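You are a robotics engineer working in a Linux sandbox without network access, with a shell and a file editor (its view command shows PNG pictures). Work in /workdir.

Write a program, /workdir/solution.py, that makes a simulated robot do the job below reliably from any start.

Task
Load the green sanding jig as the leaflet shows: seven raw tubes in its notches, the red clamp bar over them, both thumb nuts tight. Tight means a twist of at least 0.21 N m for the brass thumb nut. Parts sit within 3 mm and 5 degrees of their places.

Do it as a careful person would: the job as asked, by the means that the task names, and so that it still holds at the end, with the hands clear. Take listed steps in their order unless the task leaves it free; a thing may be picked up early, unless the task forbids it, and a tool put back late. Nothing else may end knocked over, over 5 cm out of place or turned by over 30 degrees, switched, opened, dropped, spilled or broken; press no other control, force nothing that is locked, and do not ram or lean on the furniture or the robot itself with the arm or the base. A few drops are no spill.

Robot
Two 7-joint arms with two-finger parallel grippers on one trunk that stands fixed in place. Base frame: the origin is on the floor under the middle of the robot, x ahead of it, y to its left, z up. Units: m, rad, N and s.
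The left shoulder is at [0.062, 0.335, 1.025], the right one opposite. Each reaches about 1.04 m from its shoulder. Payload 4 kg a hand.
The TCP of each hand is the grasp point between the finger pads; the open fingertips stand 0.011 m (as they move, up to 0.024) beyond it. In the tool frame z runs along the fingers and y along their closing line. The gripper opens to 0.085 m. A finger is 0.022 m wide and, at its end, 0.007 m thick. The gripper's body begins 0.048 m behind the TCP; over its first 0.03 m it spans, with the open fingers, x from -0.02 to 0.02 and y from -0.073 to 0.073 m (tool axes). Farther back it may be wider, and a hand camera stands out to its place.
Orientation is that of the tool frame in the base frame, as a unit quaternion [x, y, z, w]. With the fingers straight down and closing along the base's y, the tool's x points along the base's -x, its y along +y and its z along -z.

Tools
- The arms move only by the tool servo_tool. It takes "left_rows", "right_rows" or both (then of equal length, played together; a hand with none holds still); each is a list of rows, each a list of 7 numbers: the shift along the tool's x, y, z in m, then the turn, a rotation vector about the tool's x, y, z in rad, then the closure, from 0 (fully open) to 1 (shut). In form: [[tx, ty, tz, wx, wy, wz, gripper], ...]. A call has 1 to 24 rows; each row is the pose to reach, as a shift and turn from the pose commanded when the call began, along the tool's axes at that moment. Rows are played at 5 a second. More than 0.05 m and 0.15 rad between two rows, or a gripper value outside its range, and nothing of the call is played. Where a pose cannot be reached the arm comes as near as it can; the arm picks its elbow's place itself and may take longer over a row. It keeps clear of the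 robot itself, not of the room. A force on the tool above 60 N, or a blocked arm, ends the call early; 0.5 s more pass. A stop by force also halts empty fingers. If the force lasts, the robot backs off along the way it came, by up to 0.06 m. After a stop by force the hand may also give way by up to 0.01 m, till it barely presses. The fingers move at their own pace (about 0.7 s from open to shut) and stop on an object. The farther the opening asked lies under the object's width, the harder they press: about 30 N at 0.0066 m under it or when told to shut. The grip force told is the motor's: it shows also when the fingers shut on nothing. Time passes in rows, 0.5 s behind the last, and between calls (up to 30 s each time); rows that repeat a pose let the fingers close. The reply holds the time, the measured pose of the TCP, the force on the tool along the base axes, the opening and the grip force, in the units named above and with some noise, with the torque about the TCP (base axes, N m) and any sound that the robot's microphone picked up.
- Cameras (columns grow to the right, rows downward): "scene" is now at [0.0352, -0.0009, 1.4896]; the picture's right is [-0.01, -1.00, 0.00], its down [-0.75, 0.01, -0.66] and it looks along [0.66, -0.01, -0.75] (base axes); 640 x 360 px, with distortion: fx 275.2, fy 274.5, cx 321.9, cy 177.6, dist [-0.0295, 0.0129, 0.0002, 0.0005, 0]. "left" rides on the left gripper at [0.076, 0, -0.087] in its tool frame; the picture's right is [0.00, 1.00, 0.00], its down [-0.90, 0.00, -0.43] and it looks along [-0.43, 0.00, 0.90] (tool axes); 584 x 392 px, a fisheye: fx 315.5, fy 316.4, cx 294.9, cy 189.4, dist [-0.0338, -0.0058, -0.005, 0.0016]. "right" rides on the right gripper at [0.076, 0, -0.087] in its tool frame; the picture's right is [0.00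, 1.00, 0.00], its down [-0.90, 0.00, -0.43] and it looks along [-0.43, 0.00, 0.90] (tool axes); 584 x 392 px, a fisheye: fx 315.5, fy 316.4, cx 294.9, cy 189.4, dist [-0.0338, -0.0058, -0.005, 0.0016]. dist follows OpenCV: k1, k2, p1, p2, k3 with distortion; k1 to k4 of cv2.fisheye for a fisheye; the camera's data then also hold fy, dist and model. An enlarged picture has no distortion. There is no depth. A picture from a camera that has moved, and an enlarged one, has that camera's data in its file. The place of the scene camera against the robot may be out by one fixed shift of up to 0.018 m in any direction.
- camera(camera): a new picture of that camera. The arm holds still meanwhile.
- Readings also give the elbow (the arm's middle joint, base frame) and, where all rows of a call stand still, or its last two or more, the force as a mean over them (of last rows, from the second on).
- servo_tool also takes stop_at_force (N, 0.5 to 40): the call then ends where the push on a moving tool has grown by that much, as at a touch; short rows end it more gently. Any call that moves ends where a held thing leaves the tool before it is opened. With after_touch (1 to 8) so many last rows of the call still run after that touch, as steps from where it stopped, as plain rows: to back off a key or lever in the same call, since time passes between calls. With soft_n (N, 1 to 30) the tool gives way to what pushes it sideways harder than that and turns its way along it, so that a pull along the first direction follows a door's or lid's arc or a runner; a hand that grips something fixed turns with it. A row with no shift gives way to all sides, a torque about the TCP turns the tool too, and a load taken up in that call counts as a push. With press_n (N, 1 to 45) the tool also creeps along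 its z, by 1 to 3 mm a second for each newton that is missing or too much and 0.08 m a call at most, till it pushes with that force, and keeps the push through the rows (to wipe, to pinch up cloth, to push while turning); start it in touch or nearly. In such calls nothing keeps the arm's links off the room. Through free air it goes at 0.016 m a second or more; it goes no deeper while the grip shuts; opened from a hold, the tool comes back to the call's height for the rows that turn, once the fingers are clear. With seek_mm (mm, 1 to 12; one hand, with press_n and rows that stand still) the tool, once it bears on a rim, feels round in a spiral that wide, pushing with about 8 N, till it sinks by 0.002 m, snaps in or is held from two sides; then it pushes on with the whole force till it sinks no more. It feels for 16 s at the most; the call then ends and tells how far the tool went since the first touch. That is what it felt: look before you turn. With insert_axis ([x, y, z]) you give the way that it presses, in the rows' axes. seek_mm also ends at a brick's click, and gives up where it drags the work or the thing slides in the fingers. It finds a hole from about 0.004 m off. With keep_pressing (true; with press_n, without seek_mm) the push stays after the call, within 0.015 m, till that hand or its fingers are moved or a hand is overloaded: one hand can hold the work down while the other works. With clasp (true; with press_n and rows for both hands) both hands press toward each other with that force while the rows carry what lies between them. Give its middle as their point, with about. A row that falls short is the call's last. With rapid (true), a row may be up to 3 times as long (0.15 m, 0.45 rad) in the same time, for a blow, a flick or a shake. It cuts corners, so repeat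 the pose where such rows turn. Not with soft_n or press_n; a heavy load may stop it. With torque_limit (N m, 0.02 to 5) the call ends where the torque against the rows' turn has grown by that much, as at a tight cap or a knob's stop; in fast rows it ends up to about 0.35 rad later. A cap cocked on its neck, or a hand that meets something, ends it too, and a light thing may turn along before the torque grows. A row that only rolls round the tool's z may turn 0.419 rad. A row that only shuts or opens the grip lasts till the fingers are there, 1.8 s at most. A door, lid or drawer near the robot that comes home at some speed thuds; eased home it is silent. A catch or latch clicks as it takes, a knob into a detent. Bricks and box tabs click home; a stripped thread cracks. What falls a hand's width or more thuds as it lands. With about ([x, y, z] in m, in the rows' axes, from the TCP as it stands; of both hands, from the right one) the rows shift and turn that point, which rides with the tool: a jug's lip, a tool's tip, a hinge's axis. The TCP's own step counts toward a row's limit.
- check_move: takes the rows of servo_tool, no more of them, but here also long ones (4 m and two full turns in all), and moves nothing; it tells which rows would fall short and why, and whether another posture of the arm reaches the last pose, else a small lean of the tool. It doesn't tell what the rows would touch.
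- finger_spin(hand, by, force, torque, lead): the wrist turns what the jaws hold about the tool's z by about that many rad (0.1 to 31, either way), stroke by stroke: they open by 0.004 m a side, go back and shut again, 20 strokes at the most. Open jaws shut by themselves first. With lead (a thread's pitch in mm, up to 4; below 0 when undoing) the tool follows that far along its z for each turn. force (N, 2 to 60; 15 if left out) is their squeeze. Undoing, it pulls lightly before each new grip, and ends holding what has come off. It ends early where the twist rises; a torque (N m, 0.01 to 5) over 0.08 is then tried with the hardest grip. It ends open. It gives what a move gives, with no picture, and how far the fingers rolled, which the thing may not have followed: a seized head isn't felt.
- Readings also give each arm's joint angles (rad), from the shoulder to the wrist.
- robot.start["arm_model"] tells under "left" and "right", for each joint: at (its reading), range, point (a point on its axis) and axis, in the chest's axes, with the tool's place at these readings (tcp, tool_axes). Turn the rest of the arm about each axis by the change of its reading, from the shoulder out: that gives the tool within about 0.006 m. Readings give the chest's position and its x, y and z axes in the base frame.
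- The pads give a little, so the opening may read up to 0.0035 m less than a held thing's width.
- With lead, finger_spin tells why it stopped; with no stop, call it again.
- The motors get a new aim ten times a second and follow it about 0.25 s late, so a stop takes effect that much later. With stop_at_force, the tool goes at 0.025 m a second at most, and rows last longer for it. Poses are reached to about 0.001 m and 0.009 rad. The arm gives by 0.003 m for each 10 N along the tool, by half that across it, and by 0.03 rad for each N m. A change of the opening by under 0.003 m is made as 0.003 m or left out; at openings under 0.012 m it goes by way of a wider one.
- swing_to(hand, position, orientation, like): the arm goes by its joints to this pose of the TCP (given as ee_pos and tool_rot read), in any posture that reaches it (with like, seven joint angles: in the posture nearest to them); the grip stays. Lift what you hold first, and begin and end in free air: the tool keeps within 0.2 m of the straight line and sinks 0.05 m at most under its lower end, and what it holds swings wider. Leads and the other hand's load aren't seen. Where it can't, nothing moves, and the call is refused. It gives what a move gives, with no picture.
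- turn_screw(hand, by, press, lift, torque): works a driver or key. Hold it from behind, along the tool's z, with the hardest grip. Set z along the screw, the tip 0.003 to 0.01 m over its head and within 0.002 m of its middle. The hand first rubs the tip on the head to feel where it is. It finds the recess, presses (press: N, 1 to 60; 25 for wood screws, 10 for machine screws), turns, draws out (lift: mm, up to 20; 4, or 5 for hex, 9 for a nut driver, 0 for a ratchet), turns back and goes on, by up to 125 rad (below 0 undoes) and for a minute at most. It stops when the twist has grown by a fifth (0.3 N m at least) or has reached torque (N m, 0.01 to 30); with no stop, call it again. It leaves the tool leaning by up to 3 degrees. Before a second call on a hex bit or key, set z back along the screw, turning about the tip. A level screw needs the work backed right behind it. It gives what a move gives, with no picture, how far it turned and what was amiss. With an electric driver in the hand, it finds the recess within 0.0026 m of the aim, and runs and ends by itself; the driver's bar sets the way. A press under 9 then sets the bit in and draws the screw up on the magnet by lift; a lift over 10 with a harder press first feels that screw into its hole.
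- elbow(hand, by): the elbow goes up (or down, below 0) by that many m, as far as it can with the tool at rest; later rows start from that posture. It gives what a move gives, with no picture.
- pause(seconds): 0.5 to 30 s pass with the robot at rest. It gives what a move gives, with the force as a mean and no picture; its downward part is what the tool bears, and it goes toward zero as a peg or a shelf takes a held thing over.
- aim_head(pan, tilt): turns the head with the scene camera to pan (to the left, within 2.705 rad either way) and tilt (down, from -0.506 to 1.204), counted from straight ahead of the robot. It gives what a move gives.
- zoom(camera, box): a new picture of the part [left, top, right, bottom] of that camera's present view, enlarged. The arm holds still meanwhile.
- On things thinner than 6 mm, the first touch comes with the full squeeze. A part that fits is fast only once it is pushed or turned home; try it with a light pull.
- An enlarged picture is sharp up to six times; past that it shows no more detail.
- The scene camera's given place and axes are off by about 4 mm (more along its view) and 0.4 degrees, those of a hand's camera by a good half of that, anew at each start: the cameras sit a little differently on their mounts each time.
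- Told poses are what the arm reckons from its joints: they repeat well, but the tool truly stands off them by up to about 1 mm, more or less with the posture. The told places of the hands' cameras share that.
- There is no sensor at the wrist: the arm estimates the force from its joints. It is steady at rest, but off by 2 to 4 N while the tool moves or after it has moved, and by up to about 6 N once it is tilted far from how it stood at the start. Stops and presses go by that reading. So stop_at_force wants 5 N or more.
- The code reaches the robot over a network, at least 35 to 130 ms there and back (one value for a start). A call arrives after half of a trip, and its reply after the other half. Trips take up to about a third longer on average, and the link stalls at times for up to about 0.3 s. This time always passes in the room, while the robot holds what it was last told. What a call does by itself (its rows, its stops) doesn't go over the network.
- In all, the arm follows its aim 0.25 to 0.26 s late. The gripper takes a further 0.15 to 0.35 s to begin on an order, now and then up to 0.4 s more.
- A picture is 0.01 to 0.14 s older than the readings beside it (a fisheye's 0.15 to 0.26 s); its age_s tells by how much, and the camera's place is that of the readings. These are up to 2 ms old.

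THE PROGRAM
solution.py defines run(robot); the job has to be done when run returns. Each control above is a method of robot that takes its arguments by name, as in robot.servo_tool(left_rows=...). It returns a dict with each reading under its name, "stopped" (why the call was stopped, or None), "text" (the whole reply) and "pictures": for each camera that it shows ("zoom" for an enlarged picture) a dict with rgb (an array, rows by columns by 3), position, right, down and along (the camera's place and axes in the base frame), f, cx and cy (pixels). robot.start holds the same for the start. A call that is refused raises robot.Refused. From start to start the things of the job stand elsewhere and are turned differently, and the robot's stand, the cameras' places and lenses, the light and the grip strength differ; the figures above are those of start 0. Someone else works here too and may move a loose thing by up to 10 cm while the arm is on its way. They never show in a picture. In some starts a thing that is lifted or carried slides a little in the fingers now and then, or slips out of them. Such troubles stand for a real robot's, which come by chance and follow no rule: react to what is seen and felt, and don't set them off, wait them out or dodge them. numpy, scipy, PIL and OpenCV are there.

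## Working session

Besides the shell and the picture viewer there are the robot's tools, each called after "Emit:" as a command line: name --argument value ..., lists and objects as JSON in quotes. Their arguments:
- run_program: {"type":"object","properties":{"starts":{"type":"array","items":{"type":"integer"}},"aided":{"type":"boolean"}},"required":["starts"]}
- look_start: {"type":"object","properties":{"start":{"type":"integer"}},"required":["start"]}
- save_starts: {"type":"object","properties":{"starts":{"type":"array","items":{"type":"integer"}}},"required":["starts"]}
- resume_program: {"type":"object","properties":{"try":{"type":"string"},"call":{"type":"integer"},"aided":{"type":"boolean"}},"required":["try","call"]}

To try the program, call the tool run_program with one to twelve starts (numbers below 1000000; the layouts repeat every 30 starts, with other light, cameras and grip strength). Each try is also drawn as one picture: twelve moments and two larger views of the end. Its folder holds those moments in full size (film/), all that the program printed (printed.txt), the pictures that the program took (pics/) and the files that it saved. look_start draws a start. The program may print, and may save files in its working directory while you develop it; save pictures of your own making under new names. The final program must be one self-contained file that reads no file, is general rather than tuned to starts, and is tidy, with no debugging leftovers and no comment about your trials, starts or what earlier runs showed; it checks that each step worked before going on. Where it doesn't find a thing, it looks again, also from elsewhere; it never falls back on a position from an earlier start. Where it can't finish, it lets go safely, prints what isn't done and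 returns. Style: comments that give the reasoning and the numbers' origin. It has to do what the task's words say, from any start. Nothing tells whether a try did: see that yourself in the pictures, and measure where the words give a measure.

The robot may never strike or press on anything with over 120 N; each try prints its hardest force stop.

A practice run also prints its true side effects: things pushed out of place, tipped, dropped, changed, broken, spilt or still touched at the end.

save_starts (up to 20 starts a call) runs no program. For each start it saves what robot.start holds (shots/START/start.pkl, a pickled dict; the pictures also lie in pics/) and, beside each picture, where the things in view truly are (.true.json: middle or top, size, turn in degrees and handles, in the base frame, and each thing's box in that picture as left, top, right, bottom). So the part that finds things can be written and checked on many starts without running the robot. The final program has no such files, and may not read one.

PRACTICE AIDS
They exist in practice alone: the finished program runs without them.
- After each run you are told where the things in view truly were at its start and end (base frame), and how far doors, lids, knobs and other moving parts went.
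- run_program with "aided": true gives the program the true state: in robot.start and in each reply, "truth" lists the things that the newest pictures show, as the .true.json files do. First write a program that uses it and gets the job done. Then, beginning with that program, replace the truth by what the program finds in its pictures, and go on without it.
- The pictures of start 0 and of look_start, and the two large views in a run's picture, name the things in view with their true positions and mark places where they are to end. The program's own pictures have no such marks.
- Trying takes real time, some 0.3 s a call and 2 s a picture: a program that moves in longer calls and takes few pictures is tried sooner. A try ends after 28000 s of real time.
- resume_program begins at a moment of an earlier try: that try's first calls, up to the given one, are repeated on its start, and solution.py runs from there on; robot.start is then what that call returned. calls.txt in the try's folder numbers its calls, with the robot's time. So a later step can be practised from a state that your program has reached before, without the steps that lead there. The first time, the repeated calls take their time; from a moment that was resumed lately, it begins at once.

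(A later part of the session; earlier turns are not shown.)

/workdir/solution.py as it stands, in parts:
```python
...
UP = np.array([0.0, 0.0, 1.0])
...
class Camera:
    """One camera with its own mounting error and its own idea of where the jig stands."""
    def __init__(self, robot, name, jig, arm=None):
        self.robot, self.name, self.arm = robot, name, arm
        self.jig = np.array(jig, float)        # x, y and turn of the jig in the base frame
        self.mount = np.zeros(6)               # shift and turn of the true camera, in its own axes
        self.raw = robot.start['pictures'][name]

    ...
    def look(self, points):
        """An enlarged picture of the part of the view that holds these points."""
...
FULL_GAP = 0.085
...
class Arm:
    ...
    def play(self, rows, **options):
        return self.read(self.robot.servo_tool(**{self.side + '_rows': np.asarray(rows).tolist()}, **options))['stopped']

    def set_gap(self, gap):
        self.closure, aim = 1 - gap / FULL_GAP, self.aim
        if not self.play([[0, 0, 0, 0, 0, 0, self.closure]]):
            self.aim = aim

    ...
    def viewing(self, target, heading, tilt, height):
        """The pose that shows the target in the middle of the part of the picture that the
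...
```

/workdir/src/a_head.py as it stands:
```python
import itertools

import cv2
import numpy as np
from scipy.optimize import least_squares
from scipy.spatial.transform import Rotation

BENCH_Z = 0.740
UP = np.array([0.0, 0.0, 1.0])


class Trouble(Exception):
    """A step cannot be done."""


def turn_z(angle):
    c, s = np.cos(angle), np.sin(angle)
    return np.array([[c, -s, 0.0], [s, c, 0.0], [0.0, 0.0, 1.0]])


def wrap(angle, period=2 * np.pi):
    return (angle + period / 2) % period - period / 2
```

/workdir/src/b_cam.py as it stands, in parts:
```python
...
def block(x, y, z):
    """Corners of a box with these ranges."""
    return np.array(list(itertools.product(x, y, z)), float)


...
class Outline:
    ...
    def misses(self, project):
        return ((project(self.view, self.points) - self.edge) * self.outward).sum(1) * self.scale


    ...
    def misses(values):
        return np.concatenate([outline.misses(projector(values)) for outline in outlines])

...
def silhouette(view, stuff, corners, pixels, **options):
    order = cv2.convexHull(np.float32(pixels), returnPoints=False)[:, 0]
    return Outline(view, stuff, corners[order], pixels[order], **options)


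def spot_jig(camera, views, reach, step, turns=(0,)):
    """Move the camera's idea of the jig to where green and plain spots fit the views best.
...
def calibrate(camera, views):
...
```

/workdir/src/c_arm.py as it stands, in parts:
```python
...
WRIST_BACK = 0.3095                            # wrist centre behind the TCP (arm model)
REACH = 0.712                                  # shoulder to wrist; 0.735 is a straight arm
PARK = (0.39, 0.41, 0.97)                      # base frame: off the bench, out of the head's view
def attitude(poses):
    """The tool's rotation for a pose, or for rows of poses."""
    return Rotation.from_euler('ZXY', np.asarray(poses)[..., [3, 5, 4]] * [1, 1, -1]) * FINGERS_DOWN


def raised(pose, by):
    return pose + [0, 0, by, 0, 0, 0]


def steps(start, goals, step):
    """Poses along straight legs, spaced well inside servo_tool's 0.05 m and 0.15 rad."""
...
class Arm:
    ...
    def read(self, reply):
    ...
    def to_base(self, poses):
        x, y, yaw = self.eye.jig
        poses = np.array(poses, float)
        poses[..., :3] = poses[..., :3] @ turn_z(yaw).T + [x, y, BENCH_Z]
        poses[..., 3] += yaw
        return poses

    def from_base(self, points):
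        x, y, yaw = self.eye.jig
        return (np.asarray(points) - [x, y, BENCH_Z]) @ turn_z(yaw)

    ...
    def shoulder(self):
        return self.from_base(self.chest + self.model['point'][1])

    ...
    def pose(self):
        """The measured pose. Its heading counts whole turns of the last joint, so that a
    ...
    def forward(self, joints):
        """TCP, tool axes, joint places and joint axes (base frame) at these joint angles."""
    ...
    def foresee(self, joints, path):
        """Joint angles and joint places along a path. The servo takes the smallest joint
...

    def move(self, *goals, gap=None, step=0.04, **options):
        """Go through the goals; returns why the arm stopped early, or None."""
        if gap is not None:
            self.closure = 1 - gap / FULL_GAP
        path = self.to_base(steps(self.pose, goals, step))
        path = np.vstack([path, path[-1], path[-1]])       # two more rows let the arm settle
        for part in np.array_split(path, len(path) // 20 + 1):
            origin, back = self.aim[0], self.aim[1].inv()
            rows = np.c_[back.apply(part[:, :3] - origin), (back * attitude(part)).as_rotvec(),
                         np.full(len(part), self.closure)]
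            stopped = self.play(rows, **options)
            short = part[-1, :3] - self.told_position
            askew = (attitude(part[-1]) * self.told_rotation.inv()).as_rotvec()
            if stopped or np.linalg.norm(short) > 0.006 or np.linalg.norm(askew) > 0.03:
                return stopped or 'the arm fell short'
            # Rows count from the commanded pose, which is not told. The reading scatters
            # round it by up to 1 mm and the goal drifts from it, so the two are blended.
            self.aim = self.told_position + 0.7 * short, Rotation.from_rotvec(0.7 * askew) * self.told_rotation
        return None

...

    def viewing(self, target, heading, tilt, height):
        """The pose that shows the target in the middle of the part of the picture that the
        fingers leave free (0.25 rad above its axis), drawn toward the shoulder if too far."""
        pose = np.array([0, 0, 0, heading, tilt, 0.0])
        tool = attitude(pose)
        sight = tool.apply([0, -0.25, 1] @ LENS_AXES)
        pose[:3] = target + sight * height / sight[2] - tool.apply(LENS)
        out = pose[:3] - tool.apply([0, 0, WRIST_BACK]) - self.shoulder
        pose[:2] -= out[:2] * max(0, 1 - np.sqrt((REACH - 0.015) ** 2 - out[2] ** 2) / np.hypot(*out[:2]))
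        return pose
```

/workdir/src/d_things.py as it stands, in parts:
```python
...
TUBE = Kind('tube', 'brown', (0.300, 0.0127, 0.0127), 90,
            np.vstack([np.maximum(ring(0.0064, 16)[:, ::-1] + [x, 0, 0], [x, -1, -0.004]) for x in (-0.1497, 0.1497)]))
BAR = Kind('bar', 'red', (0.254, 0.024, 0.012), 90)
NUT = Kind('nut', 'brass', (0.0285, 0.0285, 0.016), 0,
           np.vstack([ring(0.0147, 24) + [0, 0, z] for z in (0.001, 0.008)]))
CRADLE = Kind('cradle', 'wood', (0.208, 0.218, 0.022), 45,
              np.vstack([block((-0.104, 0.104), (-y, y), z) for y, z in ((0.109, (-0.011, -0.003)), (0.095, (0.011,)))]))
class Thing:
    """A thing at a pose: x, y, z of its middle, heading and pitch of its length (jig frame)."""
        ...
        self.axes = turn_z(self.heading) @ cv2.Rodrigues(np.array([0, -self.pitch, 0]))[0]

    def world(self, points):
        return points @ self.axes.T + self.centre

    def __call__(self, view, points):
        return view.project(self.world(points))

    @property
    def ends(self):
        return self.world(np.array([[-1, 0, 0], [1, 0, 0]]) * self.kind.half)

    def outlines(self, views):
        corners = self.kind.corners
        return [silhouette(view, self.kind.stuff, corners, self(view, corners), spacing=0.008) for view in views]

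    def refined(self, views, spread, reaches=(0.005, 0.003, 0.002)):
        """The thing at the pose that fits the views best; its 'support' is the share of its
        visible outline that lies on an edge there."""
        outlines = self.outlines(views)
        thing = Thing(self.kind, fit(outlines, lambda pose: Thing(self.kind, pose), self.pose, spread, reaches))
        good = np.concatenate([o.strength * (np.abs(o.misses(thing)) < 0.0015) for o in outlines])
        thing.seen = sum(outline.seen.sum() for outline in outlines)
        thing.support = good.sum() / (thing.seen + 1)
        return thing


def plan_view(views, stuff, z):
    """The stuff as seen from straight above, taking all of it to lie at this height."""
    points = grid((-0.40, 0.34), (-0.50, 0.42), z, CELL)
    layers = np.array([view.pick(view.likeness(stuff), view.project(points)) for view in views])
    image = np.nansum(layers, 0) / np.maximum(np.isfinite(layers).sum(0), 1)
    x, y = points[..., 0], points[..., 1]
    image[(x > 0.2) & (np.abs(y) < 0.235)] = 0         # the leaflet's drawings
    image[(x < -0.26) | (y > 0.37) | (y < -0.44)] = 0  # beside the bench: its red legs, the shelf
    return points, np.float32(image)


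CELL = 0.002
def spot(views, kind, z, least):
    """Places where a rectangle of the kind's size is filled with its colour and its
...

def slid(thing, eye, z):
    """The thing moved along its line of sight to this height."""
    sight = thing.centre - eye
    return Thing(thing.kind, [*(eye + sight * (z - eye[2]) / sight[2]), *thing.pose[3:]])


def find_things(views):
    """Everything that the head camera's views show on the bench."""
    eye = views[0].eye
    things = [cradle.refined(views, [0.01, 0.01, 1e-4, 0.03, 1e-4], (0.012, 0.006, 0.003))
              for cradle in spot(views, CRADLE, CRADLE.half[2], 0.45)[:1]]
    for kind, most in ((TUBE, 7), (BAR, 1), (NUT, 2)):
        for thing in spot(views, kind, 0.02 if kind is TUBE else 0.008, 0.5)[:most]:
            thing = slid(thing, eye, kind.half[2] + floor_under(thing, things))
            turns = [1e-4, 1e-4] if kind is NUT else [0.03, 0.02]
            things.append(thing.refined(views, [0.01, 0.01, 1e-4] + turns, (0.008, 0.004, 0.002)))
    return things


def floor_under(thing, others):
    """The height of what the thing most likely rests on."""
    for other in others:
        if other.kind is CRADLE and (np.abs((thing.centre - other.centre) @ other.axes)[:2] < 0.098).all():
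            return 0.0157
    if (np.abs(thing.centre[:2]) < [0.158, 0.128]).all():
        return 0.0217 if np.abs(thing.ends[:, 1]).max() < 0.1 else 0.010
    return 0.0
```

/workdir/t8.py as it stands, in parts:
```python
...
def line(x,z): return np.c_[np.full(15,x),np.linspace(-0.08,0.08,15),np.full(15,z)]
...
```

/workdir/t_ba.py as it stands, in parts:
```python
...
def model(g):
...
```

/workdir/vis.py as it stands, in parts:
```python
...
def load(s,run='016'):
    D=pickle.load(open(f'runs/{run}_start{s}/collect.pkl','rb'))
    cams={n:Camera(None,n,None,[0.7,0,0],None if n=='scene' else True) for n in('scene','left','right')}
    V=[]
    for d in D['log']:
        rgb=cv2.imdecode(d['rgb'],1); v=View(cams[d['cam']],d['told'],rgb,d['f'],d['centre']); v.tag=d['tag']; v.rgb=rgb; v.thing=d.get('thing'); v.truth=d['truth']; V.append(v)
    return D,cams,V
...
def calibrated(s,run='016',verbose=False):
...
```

View /workdir/tmp/m.png

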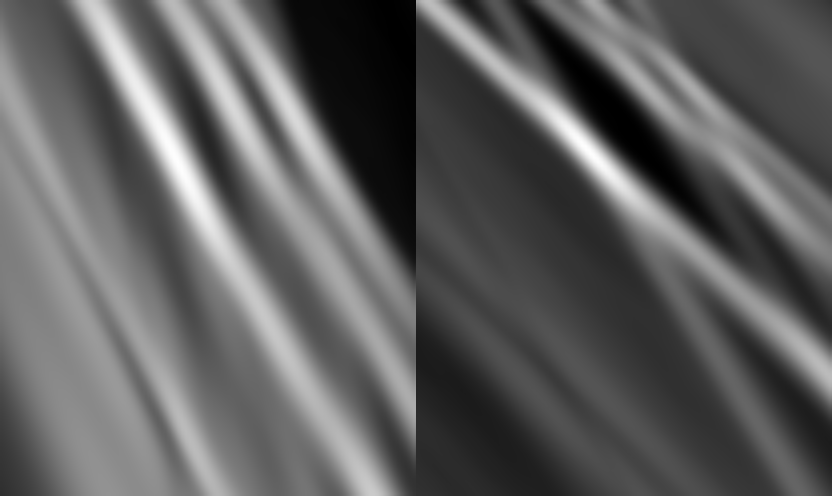

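```bash
cd /workdir
cat > src/e_room.py <<'E'


# ----------------------------------------------------------------------------- obstacles
class Boxes:
    """A set of boxes, or one such set for each of many poses."""

    def __init__(self, centres, axes, halves):
        self.centres, self.axes, self.halves = centres, axes, halves

    def __add__(self, other):
        return Boxes(*(np.concatenate(pair) for pair in zip(vars(self).values(), vars(other).values())))

    def placed(self, axes, centre):
        return Boxes(self.centres @ np.swapaxes(axes, -1, -2) + centre[..., None, :],
                     axes[..., None, :, :] @ self.axes, self.halves)

    def widened(self, by):
        return Boxes(self.centres, self.axes, self.halves + [by, by, 0])

    def clearance(self, fixed):
        """The least gap to a fixed set, measured along the boxes' own axes (never too large)."""
        offset = (fixed.centres - self.centres[..., None, :])[..., None, :]
        axes, halves = self.axes[..., None, :, :], self.halves[:, None, None, :]
        share = np.abs(np.swapaxes(axes, -1, -2) @ fixed.axes)
        mine = np.abs(offset @ axes) - halves - fixed.halves[:, None] @ np.swapaxes(share, -1, -2)
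        theirs = np.abs(offset @ fixed.axes) - fixed.halves[:, None] - halves @ share
        return np.maximum(mine, theirs).max(-1).min()


def boxes(*ranges):
    """Upright boxes, each given by its x, y and z range."""
    ranges = np.array(ranges, float)
    return Boxes(ranges.mean(2), np.tile(np.eye(3), (len(ranges), 1, 1)), np.ptp(ranges, axis=2) / 2)


NOTCHES = [Thing(TUBE, [0, 0.028 * k, 0.028, 0, 0]) for k in range(3, -4, -1)]
BAR_SEAT = Thing(BAR, [-0.110, 0, 0.0403, np.pi / 2, 0])
STUDS = [np.array([-0.110, y, 0.063]) for y in (0.113, -0.113)]
JIG = boxes(((-0.158, 0.158), (-0.128, 0.128), (0, 0.010)),
            *[((x - 0.012, x + 0.012), (-0.099, 0.099), (0, 0.031)) for x in (-0.110, 0.110)],
            *[((x - 0.004, x + 0.004), (-0.1, 0.1), (0, 0.031)) for x in (-0.155, 0.155)],
            *[((x - 0.004, x + 0.004), (y - 0.004, y + 0.004), (0, z)) for x, y, z in STUDS],
            *[tuple(zip(bolt.min(0), bolt.max(0))) for bolt in BOLTS])
BENCH = boxes(((-0.26, 0.3), (-0.41, 0.35), (-0.7, 0)))
LEAFLET = boxes(((0, 0.1), (-0.21, 0.21), (0, 0.32))).placed(cv2.Rodrigues(np.array([0, 0.436, 0]))[0], np.array([0.162, 0, 0]))
SHELF = boxes(((-0.2, -0.085), (0.355, 1.3), (-0.7, 1.3)), ((-0.2, 0.4), (0.355, 1.3), (0.28, 1.3)),
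              ((-0.2, 0.4), (0.395, 1.3), (-0.7, 1.3)))
SHAPES = {TUBE: boxes(((-0.15, 0.15), (-0.0055, 0.0055), (-0.0055, 0.0055))),
          BAR: boxes(((-0.127, 0.127), (-0.012, 0.012), (-0.006, 0.006))),
          NUT: boxes(((-0.0135, 0.0135), (-0.0135, 0.0135), (-0.008, 0.008))),
          CRADLE: boxes(((-0.104, 0.104), (-0.109, 0.109), (-0.011, -0.003)),
                        *[((x - 0.008, x + 0.008), (-0.109, 0.109), (-0.011, 0.011)) for x in (-0.096, 0.096)])}


def shape(thing):
    return SHAPES[thing.kind].placed(thing.axes, thing.centre)


def room_with(things):
    return sum(map(shape, things), JIG + BENCH + LEAFLET + SHELF)


def hand_shape(narrow, wide):
    """The space that a hand takes (tool frame) while its jaws move between two openings."""
    tip = 0.024 - 0.05715 + np.sqrt(0.05715 ** 2 - (narrow / 2 - 0.0059) ** 2)
    fingers = [((-0.011, 0.011), sorted([side * narrow / 2, side * (wide / 2 + thick)]), (tip - back, tip - front))
               for side in (-1, 1) for thick, front, back in ((0.007, 0, 0.006), (0.013, 0.006, 0.037))]
    return boxes(*fingers, ((-0.018, 0.018), (-wide / 2 - 0.034, wide / 2 + 0.034), (-0.048, tip - 0.037)),
                 ((-0.02, 0.02), (-0.073, 0.073), (-0.085, -0.048)),
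                 ((-0.056, 0.097), (-0.046, 0.046), (-0.19, -0.08)),
                 ((-0.045, 0.045), (-0.045, 0.045), (-0.355, -0.19)))


def along(body, poses):
    """A body that rides with the tool, at each of these poses."""
    poses = np.asarray(poses)
    return body.placed(attitude(poses).as_matrix(), poses[..., :3])
E
python3 - <<'E'
import pickle,json,glob
d=pickle.load(open('/workdir/shots/0/start.pkl','rb'))
m=d['arm_model']['left']
for k in m: print(k,m[k])
print([t['name'] for t in json.load(open(glob.glob('/workdir/shots/0/pics/*scene.true.json')[0]))] if 1 else '')
E
```

```text
at [0.40143, 0.32201, -0.4489, 1.55282, 0.14277, 1.29818, 2.27277]
range [[-3.05433, 3.05433], [-2.19911, 2.19911], [-3.05433, 3.05433], [0.03491, 2.53073], [-3.05433, 3.05433], [-2.04204, 2.04204], [-3.05433, 3.05433]]
point [[0.06, 0.33, -0.1284], [0.0621, 0.3349, 0.0], [0.1259, 0.3148, 0.1996], [0.1825, 0.2845, 0.4], [0.3076, 0.1269, 0.345], [0.3733, 0.0489, 0.3166], [0.3733, 0.0486, 0.1492]]
axis [[0.0, 0.0, -1.0], [0.3908, 0.9205, 0.0], [0.2914, -0.1237, 0.9486], [0.731, 0.6684, -0.1374], [0.6222, -0.7355, -0.268], [0.7634, 0.6459, -0.0004], [0.0005, -0.0012, -1.0]]
slides [False, False, False, False, False, False, False]
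tcp [0.3734, 0.0484, 0.0071]
tool_axes [[-1.0, -0.0002, -0.0005], [-0.0002, 1.0, -0.0012], [0.0005, -0.0012, -1.0]]Traceback (most recent call last):
  File "<stdin>", line 5, in <module>
TypeError: string indices must be integers, not 'str'
```

```bash
cd /workdir && python3 - <<'E'
s=open('src/d_things.py').read()
old=s[s.index("    def outlines(self"):s.index("def plan_view")]
s=s.replace(old,'''    def turned(self, heading):
        """The same thing with its heading, or the opposite one, renamed."""
        return Thing(self.kind, [*self.centre, heading, self.pitch * np.sign(np.cos(heading - self.heading))])

    def at(self, x, y, z):
        return Thing(self.kind, [x, y, z, self.heading, self.pitch])

    def slid(self, eye, z):
        """The thing moved along its line of sight to this height."""
        sight = self.centre - eye
        return self.at(*(eye + sight * (z - eye[2]) / sight[2]))

    def distance(self, other):
        """How far its ends lie from those of another of its kind."""
        if self.kind is NUT:
            return np.linalg.norm(self.centre - other.centre)
        return min(np.linalg.norm(self.ends[::way] - other.ends, axis=1).max() for way in (1, -1))

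    def refined(self, views, spread, reaches):
        """The thing at the pose that fits the views best. spread bounds the change along it,
        across it, upward, in heading and in pitch. The result's support is the share of
        its visible outline that lies on an edge."""
        def changed(by):
            return Thing(self.kind, self.pose + np.r_[turn_z(self.heading) @ by[:3], by[3:] * (self.kind is not NUT)])

        corners = self.kind.corners
        outlines = [silhouette(view, self.kind.stuff, corners, self(view, corners), spacing=0.008) for view in views]
        thing = changed(fit(outlines, changed, np.zeros(5), spread, reaches))
        thing.views = views
        thing.support = min((outline.strength * (np.abs(outline.misses(thing)) < 0.002)).sum() / (outline.seen.sum() + 3)
                            for outline in outlines)
        return thing


''')
s=s[:s.index("def slid(thing")]
s+='''def find_things(views):
    """Everything that views from one place show on the bench."""
    things = [cradle.refined(views, [0.01, 0.01, 1e-4, 0.03, 1e-4], (0.02, 0.01, 0.005, 0.003))
              for cradle in spot(views, CRADLE, 0.011, 0.45)[:1]]
    for kind in (TUBE, BAR, NUT):
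        for thing in spot(views, kind, 0.02 if kind is TUBE else 0.012, 0.5)[:len(PLACES[kind])]:
            thing = thing.slid(views[0].eye, likely_height(thing, views[0].eye, things))
            things.append(thing.refined(views, [0.01, 0.01, 1e-4, 0.03, 0.02], (0.008, 0.004, 0.002)))
    return things


def likely_height(thing, eye, others):
    """One view does not tell height, so take that of what the thing seems to lie on."""
    for place in PLACES[thing.kind]:
        if thing.slid(eye, place.centre[2]).distance(place) < 0.012:
            return place.centre[2]
    for other in others:
        if other.kind is CRADLE and (np.abs((thing.centre - other.centre) @ other.axes)[:2] < 0.098).all():
            return thing.kind.half[2] + (0.0157 if thing.kind is TUBE else 0.008)
    if (np.abs(thing.centre[:2]) < [0.158, 0.128]).all():
        return thing.kind.half[2] + (0.0217 if thing.kind is not NUT and np.abs(thing.ends[:, 1]).max() < 0.1 else 0.010)
    return thing.kind.half[2]
'''
s=s.replace('''def plan_view''','''STUDS = [np.array([-0.110, y, 0.063]) for y in (0.113, -0.113)]
PLACES = {TUBE: [Thing(TUBE, [0, 0.028 * k, 0.028, 0, 0]) for k in range(3, -4, -1)],
          BAR: [Thing(BAR, [-0.110, 0, 0.0403, np.pi / 2, 0])],
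          NUT: [Thing(NUT, [x, y, 0.062, 0, 0]) for x, y, _ in STUDS]}


def plan_view''')
open('src/d_things.py','w').write(s)
s=open('src/e_room.py').read()
s=s[:s.index("NOTCHES = ")]+s[s.index("JIG = boxes"):]
s=s.replace("def hand_shape","@functools.lru_cache\ndef hand_shape").replace("def along(body","def riding(body")
open('src/e_room.py','w').write(s)
s=open('src/a_head.py').read()
s=s.replace("import itertools","import functools\nimport itertools").replace('''class Trouble(Exception):
    """A step cannot be done."""''','''class Trouble(Exception):
    """The job cannot be finished."""


class Setback(Exception):
    """A step went wrong; it is worth a new look and another go."""''')
open('src/a_head.py','w').write(s)
s=open('src/c_arm.py').read()
s=s.replace('''    def move(self, *goals''','''    def overreach(self, poses):
        """How much farther than the arm is long the wrist would be from the shoulder."""
        wrist = np.asarray(poses)[..., :3] - attitude(poses).apply([0, 0, WRIST_BACK])
        return np.linalg.norm(wrist - self.shoulder, axis=-1) - REACH

    def can_follow(self, goals):
        """Whether, from the gate on, the joints stay in range and the forearm off the shelf."""
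        low, high = self.model['range'].T
        for joints, places in self.foresee(self.gate_joints, steps(self.gate, goals, 0.03)):
            forearm = Boxes(np.linspace(places[3], places[5], 9), np.tile(np.eye(3), (9, 1, 1)), np.full((9, 3), 0.055))
            # Near 0 the sixth joint lines up its neighbours, and the wrist would flip over.
            if (joints < low + 0.1).any() or (joints > high - 0.1).any() or joints[5] < 0.3 or forearm.clearance(SHELF) < 0:
                return False
        return True

    def go(self, *goals, **options):
        stopped = self.move(*goals, **options)
        if stopped:
            raise Setback(stopped)

    def move(self, *goals''')
old=s[s.index("    @property\n    def park_pose"):s.index("    def viewing")]
s=s.replace(old,'''    @property
    def park_pose(self):
        return np.r_[self.from_base(np.array(PARK) * [1, self.sign, 1]), 0, 0, 0]

    @property
    def gate(self):
        """Every way between the parking place and the bench leads through here, round the shelf."""
        return np.array([-0.24, 0.18 * self.sign, 0.18, 0, 0.1, 0])

    def posture(self, joints, start, goal):
        return list(self.foresee(joints, steps(start, [goal], 0.02)))[-1][0]

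    @functools.cached_property
    def park_joints(self):
        """The parked posture with the elbow straight above the shoulder-wrist line."""
        upright = np.array([0, 0.1, 0, 1.9, 0, 1.1, 0])
        return self.posture(upright, np.r_[self.from_base(self.forward(upright)[0]), 0, 0, 0], self.park_pose)

    @functools.cached_property
    def gate_joints(self):
        return self.posture(self.park_joints, self.park_pose, self.gate)

    def park(self):
        self.move(self.park_pose)
        if np.linalg.norm(self.forward(self.joints)[2] - self.forward(self.park_joints)[2], axis=1).max() > 0.04:
            goal = self.to_base(self.park_pose)
            self.read(self.robot.swing_to(hand=self.side, position=goal[:3].tolist(),
                                          orientation=attitude(goal).as_quat().tolist(), like=self.park_joints.tolist()))

''')
open('src/c_arm.py','w').write(s)
E
cat > src/f_plan.py <<'E'


# ------------------------------------------------------------------------------ planning
CARRY = 0.072                    # underside of a carried thing: just over a nut on its stud
TURNING_PLACE = (-0.05, 0.0)     # a long thing can turn here without sweeping the leaflet or shelf
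TILTS = (0.0, 0.15, 0.3, 0.45, 0.6)
ROLLS = (0.0, 0.2, -0.2, 0.4, -0.4)
# Openings for the approach, each with the room wanted beside the fingers, best first.
OPENINGS = {TUBE: ((0.030, 0.004), (0.024, 0.002), (0.019, 0.002), (0.018, 0.0)),
            BAR: ((0.042, 0.004), (0.034, 0.002), (0.030, 0.002), (0.029, 0.0)),
            NUT: ((0.050, 0.004), (0.040, 0.002), (0.035, 0.002), (0.034, 0.0))}
RELEASE = {TUBE: 0.017, BAR: 0.032, NUT: 0.040}


class Grip:
    """How a thing is held: how far along it, at what tilt, and how far beyond the TCP."""

    def __init__(self, kind, along, tilt, beyond):
        self.kind, self.along, self.tilt, self.beyond = kind, along, tilt, beyond
        self.width = 2 * kind.half[1]

    def hand(self, thing, roll):
        """The hand's pose that holds the thing so."""
        tilt = self.tilt + thing.pitch
        fingers = turn_z(thing.heading) @ [np.sin(tilt), np.cos(tilt) * np.sin(roll), -np.cos(tilt) * np.cos(roll)]
        return np.r_[thing.world(np.array([self.along, 0, 0])) - self.beyond * fingers, thing.heading, tilt, roll]

    @functools.cached_property
    def load(self):
        """The held thing's shape in the tool frame."""
        hand = self.hand(Thing(self.kind, np.zeros(5)), 0)
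        back = attitude(hand).inv()
        return SHAPES[self.kind].placed(back.as_matrix(), back.apply(-hand[:3]))


def stances(arm, thing):
    """The ways for a hand to stand over a thing, as (cost, thing named to suit, roll)."""
    out = thing.centre - arm.shoulder
    natural = np.arctan2(out[1], out[0])
    headings = np.arange(8) * np.pi / 8 if thing.kind is NUT else [thing.heading]
    turns = [wrap(heading + flip - natural) for heading in headings for flip in (0, np.pi)]
    return sorted(((0.3 * turn ** 2 + 3 * abs(roll), thing.turned(natural + turn), roll)
                   for turn in turns for roll in (ROLLS if thing.kind is TUBE else [0.0]) if abs(turn) < 2.5),
                  key=lambda stance: stance[0])


def above(pose, height):
    """The pose drawn back to this height in the plane between the fingers."""
    back = turn_z(pose[3]) @ [0, -np.tan(pose[5]), 1]
    return pose + np.r_[back * (height - pose[2]), 0, 0, 0]


def is_clear(body, start, goals, room, margin, step=0.015):
    return riding(body, [start]).clearance(room) > margin and riding(body, steps(start, goals, step)).clearance(room) > margin


class Transfer:
    """A checked way for one arm to take a thing and put it at a target."""

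    def __init__(self, arm, grip, lying, roll, opening):
        self.arm, self.grip, self.lying, self.opening = arm, grip, lying, opening
        self.take = grip.hand(lying, roll)
        self.approach = above(self.take, self.take[2] + CARRY + 0.02 - lying.centre[2])

    def can_take(self, room):
        body = hand_shape(self.grip.width, self.opening)
        return (self.arm.overreach([self.take, self.approach]).max() < 0
                and is_clear(body, self.take, [self.approach], room, 0.001))

    def can_put(self, targets, room):
        """Find a target, a stance there and a route; True if there is one."""
        arm, grip = self.arm, self.grip
        height = max(CARRY + grip.kind.half[2], self.lying.centre[2] + 0.01)
        lifted = raised(self.take, height - self.lying.centre[2])
        for target in targets:
            for _, self.target, self.roll in stances(arm, target):
                self.put = grip.hand(self.target, self.roll)
                over = raised(self.put, height - target.centre[2])
                if (arm.overreach([self.put, over]).max() > 0
                        or not is_clear(hand_shape(grip.width, RELEASE[grip.kind]), self.put, [over], room, 0.0005)):
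                    continue
                drawn_in, arrived, turned = (grip.hand(thing.at(TURNING_PLACE[0], y, height), self.roll) for thing, y in
                                             ((self.lying, self.lying.centre[1]), (self.lying, 0), (self.target, 0)))
                for via in ([], [arrived, turned], [drawn_in, arrived, turned]):
                    self.route = [lifted, *via, over]
                    if (arm.overreach(self.route).max() < 0
                            and is_clear(hand_shape(grip.width, grip.width) + grip.load, lifted, self.route[1:], room, 0.005)
                            and is_clear(hand_shape(0.05, 0.05), arm.gate, [self.approach], SHELF + LEAFLET, 0.008)
                            and arm.can_follow([self.approach, self.take, *self.route, self.put, over, arm.gate])):
                        return True
        return False


def plan_transfer(arms, thing, targets, others):
    """The best way to take the thing to one of the targets, or None."""
    kind, room = thing.kind, room_with(others)
    if others and riding(SHAPES[kind], [[0] * 6]) is None:
        return None
    rooms = [room.widened(margin) for _, margin in OPENINGS[kind]]
    options = []
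    for along, tilt, (shallow, beyond) in itertools.product(
            [0] if kind is NUT else np.arange(-6, 7) * 0.02 * kind.half[0] / 0.15, TILTS, enumerate((0.0175, 0.0195, 0.0215, 0.0232))):
        grip = Grip(kind, along, tilt, beyond)
        for arm in arms:
            far = np.hypot(*(thing.centre - arm.shoulder)[:2])
            for (cost, lying, roll), narrow in itertools.product(all_stances(arm, thing), range(4)):
                cost += 250 * along ** 2 + 10 * abs(along) + 2 * tilt + 0.12 * shallow ** 2 + 0.25 * narrow ** 2 + 3 * far
                options.append((cost, arm, grip, lying, roll, narrow))
    hopeless = set()
    for _, arm, grip, lying, roll, narrow in sorted(options, key=lambda option: option[0]):
        if (arm, grip, lying.heading) not in hopeless:
            transfer = Transfer(arm, grip, lying, roll, OPENINGS[kind][narrow][0])
            if transfer.can_take(rooms[narrow]):
                if transfer.can_put(targets, room):
                    return transfer
                hopeless.add((arm, grip, lying.heading))
    return None


all_stances = functools.lru_cache(stances)
E
cat > t11.py <<'E'
import json,glob,pickle,numpy as np
for s in range(30):
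    d=pickle.load(open(f'/workdir/shots/{s}/start.pkl','rb'))
    T=[]
    for f in glob.glob(f'/workdir/shots/{s}/pics/*.true.json'):
        j=json.load(open(f)); 
        if s==0: print(type(j), list(j)[:5])
    print(s,np.round(d['left_ee_pos'],2),np.round(d['right_ee_pos'],2),[k for k in d if 'truth' in k])
E
python3 t11.py
```

```text
<class 'dict'> ['time_s', 'things']
<class 'dict'> ['time_s', 'things']
<class 'dict'> ['time_s', 'things']
0 [0.37 0.05 1.03] [ 0.46 -0.29  1.04] []
1 [0.43 0.15 1.08] [ 0.5  -0.22  1.04] []
2 [0.52 0.16 1.  ] [ 0.48 -0.25  1.01] []
3 [0.45 0.09 1.04] [ 0.41 -0.21  1.1 ] []
4 [0.43 0.15 1.11] [ 0.41 -0.2   1.11] []
5 [0.54 0.08 1.05] [ 0.47 -0.27  1.01] []
6 [0.45 0.09 1.1 ] [ 0.46 -0.28  1.06] []
7 [0.54 0.07 1.09] [ 0.47 -0.28  1.01] []
8 [0.43 0.17 1.07] [ 0.5  -0.22  1.06] []
9 [0.52 0.15 1.01] [ 0.47 -0.27  1.01] []
10 [0.53 0.12 1.01] [ 0.49 -0.23  1.01] []
11 [0.51 0.2  1.01] [ 0.44 -0.14  1.1 ] []
12 [0.42 0.18 1.11] [ 0.44 -0.13  1.1 ] []
13 [0.44 0.12 1.06] [ 0.5  -0.22  1.03] []
14 [0.53 0.12 1.  ] [ 0.48 -0.26  1.04] []
15 [0.53 0.11 1.02] [ 0.49 -0.31  1.05] []
16 [0.44 0.12 1.1 ] [ 0.47 -0.28  1.03] []
17 [0.43 0.16 1.11] [ 0.46 -0.28  1.05] []
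18 [0.51 0.18 1.04] [ 0.52 -0.34  1.01] []
19 [0.5  0.22 1.02] [ 0.42 -0.18  1.1 ] []
20 [0.52 0.17 1.03] [ 0.41 -0.2   1.08] []
21 [0.44 0.15 1.08] [ 0.47 -0.28  1.06] []
22 [0.43 0.16 1.08] [ 0.49 -0.24  1.04] []
23 [0.45 0.07 1.1 ] [ 0.45 -0.31  1.09] []
24 [0.37 0.04 1.04] [ 0.51 -0.37  1.01] []
25 [0.43 0.16 1.06] [ 0.55 -0.34  1.01] []
26 [0.51 0.19 1.01] [ 0.49 -0.24  1.06] []
27 [0.43 0.15 1.08] [ 0.45 -0.3   1.05] []
28 [0.51 0.19 1.05] [ 0.44 -0.14  1.08] []
29 [0.42 0.19 1.1 ] [ 0.44 -0.13  1.06] []
```

```bash
cd /workdir && python3 - <<'E'
s=open('src/f_plan.py').read()
s=s.replace('''    if others and riding(SHAPES[kind], [[0] * 6]) is None:
        return None
''','''    lift = SHAPES[kind].placed(thing.axes, thing.centre + np.outer(np.arange(0.012, 0.07, 0.006), UP))
    if any(lift.clearance(shape(other)) < -0.001 for other in others if other.kind is not CRADLE):
        return None                            # something lies on top of it
''')
s=s.replace('''def stances(arm, thing):''','''@functools.lru_cache
def stances(arm, thing):''').replace("all_stances(arm","stances(arm").replace("\n\nall_stances = functools.lru_cache(stances)\n","")
s+='''
def plan_looks(transfer, room):
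    """Two poses, side by side, from which the hand sees the thing's far half in stereo."""
    arm, lying = transfer.arm, transfer.lying
    target = lying.world(np.array([0.62 * lying.kind.half[0], 0, 0]))
    for shift, tilt in itertools.product((0, -0.06, 0.06, -0.12, 0.12), (0.42, 0.6, 0.2)):
        looks = [arm.viewing(target + turn_z(lying.heading) @ [0, shift + side, 0], lying.heading, tilt, 0.2)
                 for side in (0.06, -0.06)]
        if (is_clear(hand_shape(FULL_GAP, FULL_GAP), arm.gate, looks + [transfer.approach], room, 0.008)
                and arm.can_follow(looks + [transfer.approach])):
            return looks
    return None
'''
open('src/f_plan.py','w').write(s)
E
cat > src/g_job.py <<'E'


# ------------------------------------------------------------------------------- the job
JIG_GUESS = (0.70, 0.0, 0.0)     # only where the head starts to look: a bench within reach
BENCH_HALVES = [block(ACROSS * 0.23 - 0.02, y, (0.01,)) for y in ((-0.42, 0.1), (-0.13, 0.36))]
WORK_SPACE = boxes(((-0.15, 0.15), (-0.10, 0.10), (0.011, 0.1)), ((-0.125, -0.095), (-0.13, 0.13), (0.011, 0.1)))
TIGHT = 0.30                     # N m: the asked 0.21 with room for the wrist's estimate


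class Job:
    def __init__(self, robot):
        self.robot = robot
        self.arms = [Arm(robot, side, JIG_GUESS) for side in ('left', 'right')]
        self.threaded = []       # the studs that a nut was felt to sink onto
        self.done = []

    def find_jig(self):
        for arm in self.arms:
            arm.move(np.r_[arm.park_pose[0], arm.pose[1:]])       # straight back first: the shelf is beside it
            arm.park()
        self.robot.aim_head(pan=0, tilt=0.84)
        head = self.head = Camera(self.robot, 'scene', self.robot.camera(camera='scene')['pictures']['scene'], JIG_GUESS)
        if spot_jig(head, [head.look(block((-0.3, 0.3), (-0.55, 0.5), (0,)))], 0.2, 0.008, np.radians(np.arange(-12, 13, 4))) < 0.25:
            raise Trouble('the jig is not in sight')
        views = [head.look(part) for part in [PLATE] + BENCH_HALVES]
        spot_jig(head, views, 0.016, 0.002, np.radians(np.arange(-3, 3.1)))
        calibrate(head, views)
        for arm in self.arms:
            arm.eye.setting[:3] = head.jig
            arm.go(arm.gate)
            views = []
            for x, y, heading, tilt, height in ((-0.06, 0, -0.4, 0.35, 0.25), (0.07, 0, 0, 0.45, 0.25), (-0.06, -0.02, 0.7, 0.25, 0.22),
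                                                (-0.04, -0.07, 1.5, 0.3, 0.2), (-0.04, 0.06, 1.5, 0.45, 0.2)):
                arm.go(arm.viewing(np.array([x, -arm.sign * y, 0.01]), -arm.sign * heading, tilt, height))
                views.append(arm.eye.look(block(0.16 * ACROSS, 0.13 * ACROSS, (0.01,))))
            arm.go(arm.gate)
            arm.park()
            spot_jig(arm.eye, views, 0.04, 0.002)
            calibrate(arm.eye, views)

    def survey(self):
        return find_things([self.head.look(half) for half in BENCH_HALVES])

    def place_of(self, thing):
        """The place in the jig that the thing sits in, or None."""
        places = self.threaded if thing.kind is NUT else PLACES.get(thing.kind, [])
        return next((place for place in places if thing.distance(place) < (0.012 if thing.kind is NUT else 0.003)), None)

    def load(self):
        """Seat one thing after the other, each time from a fresh look at the whole bench."""
        for _ in range(40):
            things = self.survey()
            taken = [self.place_of(thing) for thing in things]
            loose = [thing for thing, place in zip(things, taken) if place is None and thing.kind is not CRADLE]
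            empty = [place for kind in (TUBE, BAR, NUT) for place in PLACES[kind] if place not in taken]
            if not empty:
                return
            due = empty[0].kind
            in_the_way = [thing for thing in things if thing.kind is not CRADLE and shape(thing).clearance(WORK_SPACE) < 0
                          and (thing in loose or thing.kind is BAR and due is TUBE)]
            wanted = in_the_way or [thing for thing in loose if thing.kind is due]
            if not wanted:
                raise Trouble('no loose %s is to be seen' % due.name)
            self.handle(sorted(wanted, key=lambda thing: (thing.kind is not due, -thing.centre[1])), things,
                        [place for place in empty if place.kind is due], in_the_way)
        raise Trouble('too many goes were needed')

    def choose(self, wanted, things, places, in_the_way):
        for relay in (False, True):
            for thing in wanted:
                others = [other for other in things if other is not thing]
                targets = spare_places(thing.kind, others) if relay else places if in_the_way in ([], [thing]) else []
                targets = [target for target in targets if target.kind is thing.kind]
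                transfer = targets and plan_transfer(self.arms, thing, targets, others)
                looks = transfer and plan_looks(transfer, room_with(things))
                if looks:
                    return transfer.arm, thing, others, targets, looks, transfer.lying
        raise Trouble('the hands cannot get at a loose %s' % wanted[0].kind.name)

    def handle(self, wanted, things, places, in_the_way):
        arm, thing, others, targets, looks, lying = self.choose(wanted, things, places, in_the_way)
        try:
            arm.go(arm.gate, looks[0], gap=FULL_GAP)
            frame = lying.world(block(np.linspace(-0.03, lying.kind.half[0] + 0.03, 5), (-0.03, 0.03), (0,)))
            views = [arm.eye.look(frame)]
            arm.go(looks[1])
            views.append(arm.eye.look(frame))
            thing = located(thing, views)
            if thing is None:
                raise Setback('it is not where it was seen')
            others = [other.kind is not CRADLE and not self.place_of(other) and located(other, views, (0,)) or other for other in others]
            transfer = (plan_transfer([arm], thing, targets, others)
                        or plan_transfer([arm], thing, spare_places(thing.kind, others), others))
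            if transfer is None:
                raise Setback('there is no room for the fingers')
            self.pick(transfer)
            self.put(transfer)
        except Setback as setback:
            print('%s: %s; looking again' % (lying.kind.name, setback))
            self.let_go(arm)
        arm.go(arm.gate)
        arm.park()

    def pick(self, transfer):
        arm = transfer.arm
        arm.go(transfer.approach, gap=transfer.opening)
        arm.go(transfer.take, step=0.005, stop_at_force=10)
        arm.set_gap(0)
        self.check_grip(transfer)
        arm.go(*transfer.route, step=0.025)
        self.check_grip(transfer)

    def check_grip(self, transfer):
        if not -0.0045 < transfer.arm.gap - transfer.grip.width < 0.002:
            raise Setback('the fingers do not hold it')

    def put(self, transfer):
        arm, kind, target = transfer.arm, transfer.grip.kind, transfer.target
        put = transfer.put
        if kind is TUBE:
            arm.go(raised(put, 0.016), step=0.005, stop_at_force=8)
        stopped = arm.move(raised(put, -0.002), step=0.002, stop_at_force=6)
        if arm.pose[2] > put[2] + 0.003 and kind is not TUBE:
            down = arm.told_rotation.inv().apply(-UP)
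            arm.play([[0, 0, 0, 0, 0, 0, 1]] * 5, press_n=6, seek_mm=4, insert_axis=down.tolist())
        self.check_grip(transfer)
        if arm.pose[2] > put[2] + 0.004:
            raise Setback('it does not go down into its place')
        if kind is NUT:
            self.threaded += [place for place in PLACES[NUT] if place.distance(target) < 0.001]
        arm.set_gap(RELEASE[kind])
        arm.go(above(arm.pose, transfer.route[-1][2] + 0.02), step=0.015)

    def let_go(self, arm):
        """Set down whatever the hand holds, right where it is, and rise clear of it."""
        if arm.closure == 1:
            pose = arm.pose
            if arm.gap > 0.005:
                arm.move(raised(pose, 0.024 - pose[2]), step=0.004, stop_at_force=6)
            arm.set_gap(arm.gap + 0.005)
        arm.move(above(arm.pose, max(arm.pose[2], 0.11)), step=0.015)

    def spin(self, place, by, torque):
        """Turn the nut on this stud; returns how far it went and whether the twist stopped it."""
        arm = self.arms[PLACES[NUT].index(place)]
        out = place.centre - arm.shoulder
        pose = np.r_[place.centre[:2], self.nut_z[place] + 0.019, np.arctan2(out[1], out[0]), 0, 0]
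        arm.go(arm.gate, raised(pose, 0.04), gap=0.045)
        arm.go(pose, step=0.005, stop_at_force=10)
        rolled, stopped = 0, False
        while not stopped and rolled < by - 0.5:
            reply = arm.read(self.robot.finger_spin(hand=arm.side, by=min(31, by - rolled), torque=torque, lead=1.25))
            rolled += abs(reply['fingers rolled'])
            stopped = reply['stopped']
            print('   spin', arm.side, reply['fingers rolled'], stopped, arm.pose)
        self.nut_z[place] = max(0.0545, self.nut_z[place] - rolled / (2 * np.pi) * 0.00125)
        arm.go(raised(arm.pose, 0.04), gap=0.045, step=0.015)
        arm.go(raised(pose, 0.04), arm.gate)
        arm.park()
        return rolled, stopped

    def tighten(self):
        first, second = PLACES[NUT]
        self.nut_z = {first: 0.062, second: 0.062}
        self.spin(first, 34, 0.05)
        self.spin(second, 60, 0.05)
        for place in (first, second, first, second):
            self.spin(place, 30, TIGHT)


def spare_places(kind, others):
    """Free places to lay a thing aside: a slot of the cradle for a tube, the bench for the rest."""
    if kind is TUBE:
        places = [Thing(TUBE, [*cradle.world(np.array([x, 0.031 * k, 0.011])), cradle.heading, 0])
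                  for cradle in others if cradle.kind is CRADLE for x in (0, -0.04) for k in range(3, -4, -1)]
    else:
        places = [Thing(kind, [x, y, kind.half[2], 0, 0]) for x in (-0.03, -0.1, 0.04) for y in (0.17, 0.21, 0.25)]
    return [place for place in places
            if all(shape(place).widened(0.01).clearance(shape(other)) > 0 for other in others if other.kind is not CRADLE or kind is not TUBE)]


def located(thing, views, rises=(0, 0.015, 0.03, 0.045)):
    """The thing's pose from a hand's pair of close views, or None if they do not show it there."""
    for rise in rises:
        rough = thing.slid(thing.views[0].eye, thing.centre[2] + rise)
        rough = rough.refined(thing.views + views, [0.01, 0.01, 0.01, 0.03, 0.04], (0.012, 0.008, 0.005))
        close = rough.refined(views, [0.005, 0.005, 0.005, 0.02, 0.02], (0.005, 0.003, 0.002))
        if close.support > 0.45:
            return close
    return None


def run(robot):
    job = Job(robot)
    try:
        job.find_jig()
        job.load()
        job.tighten()
    except Trouble as trouble:
        print('Not done:', trouble)
E
cat > src/z_debug.py <<'E'


# ===== dev only =====
import pickle, time
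np.set_printoptions(suppress=True, linewidth=200, precision=1)
DBG = dict(truth=None, clock=0, log=[], jig=None, n=0)
KN = {'raw tube': TUBE, 'red clamp bar': BAR, 'brass thumb nut': NUT, 'long wooden cradle': CRADLE}
class Spy:
    def __init__(s, r): s.r = r; s.start = r.start; s.Refused = r.Refused
    def __getattr__(s, n):
        f = getattr(s.r, n)
        def g(**k):
            o = f(**k); DBG['n'] += 1
            if o.get('truth') is not None: DBG['truth'] = o['truth']
            DBG['clock'] = o.get('clock', DBG['clock'])
            if o.get('stopped') and n != 'finger_spin': print('      [%d] stopped: %s' % (DBG['n'], o['stopped'][:150]))
            snd = [l for l in o['text'].split('\n') if 'sound' in l or 'heard' in l]
            if snd: print('      [%d]' % DBG['n'], snd)
            return o
        return g
def true_jig(job):
    j = job.head.jig
    return np.array([0.685 + 0.05 * round((j[0] - 0.685) / 0.05), 0.028 + 0.05 * round((j[1] - 0.028) / 0.05), 0.74])
def truths():
    out = []
    for t in DBG['truth'] or []:
        if t['name'] in KN:
            c = np.array(t['centre']) - DBG['jig']
            if c[1] < 0.4: out.append(Thing(KN[t['name']], [*c, np.radians(t['yaw']), 0])); out[-1].tilt = t['tilt']
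    return out
def err(a):
    c = [t for t in truths() if t.kind is a.kind]
    if not c: return 'no truth'
    b = min(c, key=lambda t: np.linalg.norm(t.centre - a.centre))
    return '%s h%.0f t%s' % ((a.centre - b.centre) * 1000, 0 if a.kind is NUT else wrap(a.heading - b.heading, np.pi) * 1000, b.tilt)
def show(t): return '%s%s' % (t.kind.name, t.pose * [1000, 1000, 1000, 57.3, 57.3])
def hook(owner, name):
    def deco(f):
        old = owner[name] if isinstance(owner, dict) else getattr(owner, name)
        new = lambda *a, **k: f(old, *a, **k)
        if isinstance(owner, dict): owner[name] = new
        else: setattr(owner, name, new)
    return deco
@hook(View, '__init__')
def _(old, self, camera, told, rgb, f, centre):
    old(self, camera, told, rgb, f, centre)
    DBG['log'].append(dict(n=DBG['n'], cam=camera.name, told=told, rgb=cv2.imencode('.png', np.array(rgb))[1], f=f, centre=centre, truth=DBG['truth'], setting=camera.setting.copy(), grey=camera.grey))
@hook(Job, 'find_jig')
def _(old, job):
    old(job); DBG['jig'] = true_jig(job)
    print('jig', DBG['jig'] * 1000, *[(c.jig - np.r_[DBG['jig'][:2], 0]) * 1000 for c in [job.head] + [a.eye for a in job.arms]], 't %.0f' % DBG['clock'])
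@hook(Job, 'survey')
def _(old, job):
    things = old(job); T = truths()
    moved = [show(t) for t in T if DBG.get('T') and min([t.distance(o) for o in DBG['T'] if o.kind is t.kind] + [9]) > 0.003]
    DBG['T'] = T
    print('[%d] t %.0f survey %s seated %s moved %s' % (DBG['n'], DBG['clock'], ''.join(t.kind.name[0] for t in things),
          np.array([1000 * t.distance(job.place_of(t)) for t in things if job.place_of(t)]), moved))
    return things
@hook(globals(), 'located')
def _(old, thing, views, *a):
    r = old(thing, views, *a)
    if not a: print('   located', show(thing), 'err', err(thing), '->', r and (err(r), 'sup %.2f' % r.support, 'p%.0f' % (r.pitch * 1000)))
    return r
@hook(Job, 'pick')
def _(old, job, t):
    g = t.grip
    print('   [%d] %s along %.0f tilt %.2f beyond %.1f open %.0f h %.0f roll %.1f -> %s roll %.1f via %d' % (DBG['n'], t.arm.side, g.along * 1000, g.tilt, g.beyond * 1000, t.opening * 1000, t.take[3] * 57.3, t.take[5], show(t.target), t.roll, len(t.route) - 2))
    old(job, t)
    c = t.target.at(*(t.target.centre + t.route[-1][:3] - t.put[:3]))
    print('   [%d] carried gap %.1f expected-true %s' % (DBG['n'], t.arm.gap * 1000, err(c)))
@hook(Job, 'put')
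def _(old, job, t):
    old(job, t); print('   put expected-true', err(t.target))
@hook(globals(), 'run')
def _(old, robot):
    t0 = time.time()
    try: old(Spy(robot))
    finally:
        print('end t %.0f real %.0f' % (DBG['clock'], time.time() - t0), [show(t) for t in truths()] if DBG['jig'] is not None else '')
        pickle.dump(dict(log=DBG['log'], jig=DBG['jig']), open('views.pkl', 'wb'))
E
cat > mk.sh <<'E'
#!/bin/bash
cd /workdir; cat src/[a-k]_*.py "$@" > solution.py; python3 -m py_compile solution.py && wc -l solution.py
E
chmod +x mk.sh; ./mk.sh src/z_debug.py
cat > t12.py <<'E'
exec(open('vis.py').read())
import json
class Fake:
    def __init__(s,n): s.start=pickle.load(open(f'shots/{n}/start.pkl','rb'))
def desc(t):
    g=t.grip
    return '%s%s: %s a%.0f t%.2f b%.1f o%.0f h%.0f r%.1f ->y%.0f h%.0f r%.1f v%d'%(g.kind.name,np.int32(t.lying.pose[:3]*1000),t.arm.side[0],g.along*1000,g.tilt,g.beyond*1000,t.opening*1000,t.take[3]*57.3,t.take[5],t.target.centre[1]*1000,t.target.heading*57.3,t.roll,len(t.route)-2)
def simulate(s,jig,things,verbose=True):
    job=Job(Fake(s))
    for a in job.arms: a.eye.setting[:3]=jig
    state={'things':things}
    job.survey=lambda: state['things']
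    def handle(wanted,things,places,way):
        t0=time.time()
        arm,thing,others,targets,looks,lying=job.choose(wanted,things,places,way)
        t=plan_transfer([arm],thing,targets,others)
        g=t.grip; plain=g.kind is TUBE and abs(g.along)<0.001 and t.roll==0 and t.take[5]==0 and abs(t.lying.centre[2]-0.022)<0.001 and t.target.centre[1]>-0.1
        if verbose and (verbose>1 or not plain): print('   ',desc(t),'%.1fs'%(time.time()-t0))
        state['things']=others+[t.target]
        if g.kind is NUT: job.threaded+=[p for p in PLACES[NUT] if p.distance(t.target)<0.001]
    job.handle=handle
    try: job.load()
    except Trouble as e: print('   TROUBLE',e)
if __name__=='__main__':
  for s in map(int,sys.argv[1:]):
    D,cams,V=calibrated(s); print(s,D['jig'])
    simulate(s,D['jig'],find_things(V[2:4]),2)
E
python3 t12.py 21 16
```

```text
1104 solution.py
21 [0.685, -0.022000000000000002, 0]
    tube[-67  29  16]: r a0 t0.00 b19.5 o24 h85 r0.0 ->y-165 h0 r0.0 v0 0.1s
    tube[29  3 16]: r a-20 t0.15 b21.5 o30 h80 r0.0 ->y84 h0 r0.0 v0 0.1s
    tube[   0 -164   21]: r a0 t0.00 b17.5 o19 h0 r0.0 ->y56 h-0 r0.2 v0 0.1s
    tube[   0 -196   22]: r a0 t0.00 b17.5 o30 h0 r0.0 ->y28 h-0 r0.2 v0 0.1s
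    tube[   0 -259   22]: r a20 t0.00 b17.5 o19 h0 r0.0 ->y0 h0 r0.2 v0 0.1s
    tube[   0 -290   22]: r a0 t0.00 b17.5 o19 h0 r0.0 ->y-28 h0 r0.0 v0 0.1s
    tube[   0 -321   22]: r a0 t0.00 b21.5 o24 h0 r-0.2 ->y-56 h0 r0.0 v0 0.1s
    tube[   0 -351   22]: r a0 t0.00 b17.5 o30 h-0 r0.0 ->y-84 h0 r0.0 v0 0.1s
    bar[-10 180   6]: l a0 t0.00 b19.5 o42 h-2 r0.0 ->y0 h-90 r0.0 v0 0.1s
    nut[ 12 241   7]: l a0 t0.00 b17.5 o50 h0 r0.0 ->y113 h-23 r0.0 v0 4.4s
    nut[-116  270    7]: l a0 t0.15 b19.5 o50 h23 r0.0 ->y-113 h-45 r0.0 v3 3.5s
16 [0.685, 0.078, 0]
    tube[ -14 -173   22]: r a0 t0.00 b17.5 o19 h1 r0.0 ->y28 h0 r0.4 v0 0.1s
    tube[ -13 -204   22]: r a0 t0.00 b17.5 o19 h1 r0.0 ->y0 h0 r0.4 v0 0.1s
    tube[ -12 -235   22]: r a0 t0.00 b17.5 o19 h1 r0.0 ->y-28 h0 r0.4 v0 0.1s
    tube[ -12 -267   22]: r a0 t0.00 b17.5 o19 h1 r0.0 ->y-56 h-0 r0.2 v0 0.1s
    tube[ -11 -298   22]: r a0 t0.00 b17.5 o19 h1 r0.0 ->y-84 h0 r0.2 v0 0.1s
    tube[ -10 -329   22]: r a0 t0.15 b17.5 o30 h1 r0.0 ->y84 h-0 r0.4 v0 0.1s
    tube[  77 -384    6]: r a40 t0.15 b21.5 o24 h4 r0.0 ->y-174 h1 r0.0 v0 1.4s
    tube[ -13 -173   22]: r a-20 t0.30 b17.5 o30 h1 r0.0 ->y56 h0 r0.0 v0 0.1s
    bar[-55 214   6]: l a0 t0.00 b19.5 o42 h-3 r0.0 ->y0 h-90 r0.0 v0 0.1s
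    nut[-142  297    7]: l a0 t0.45 b21.5 o50 h90 r0.0 ->y113 h23 r0.0 v0 0.6s
    nut[-22 270   7]: l a0 t0.00 b17.5 o50 h0 r0.0 ->y-113 h-45 r0.0 v0 0.1s
```

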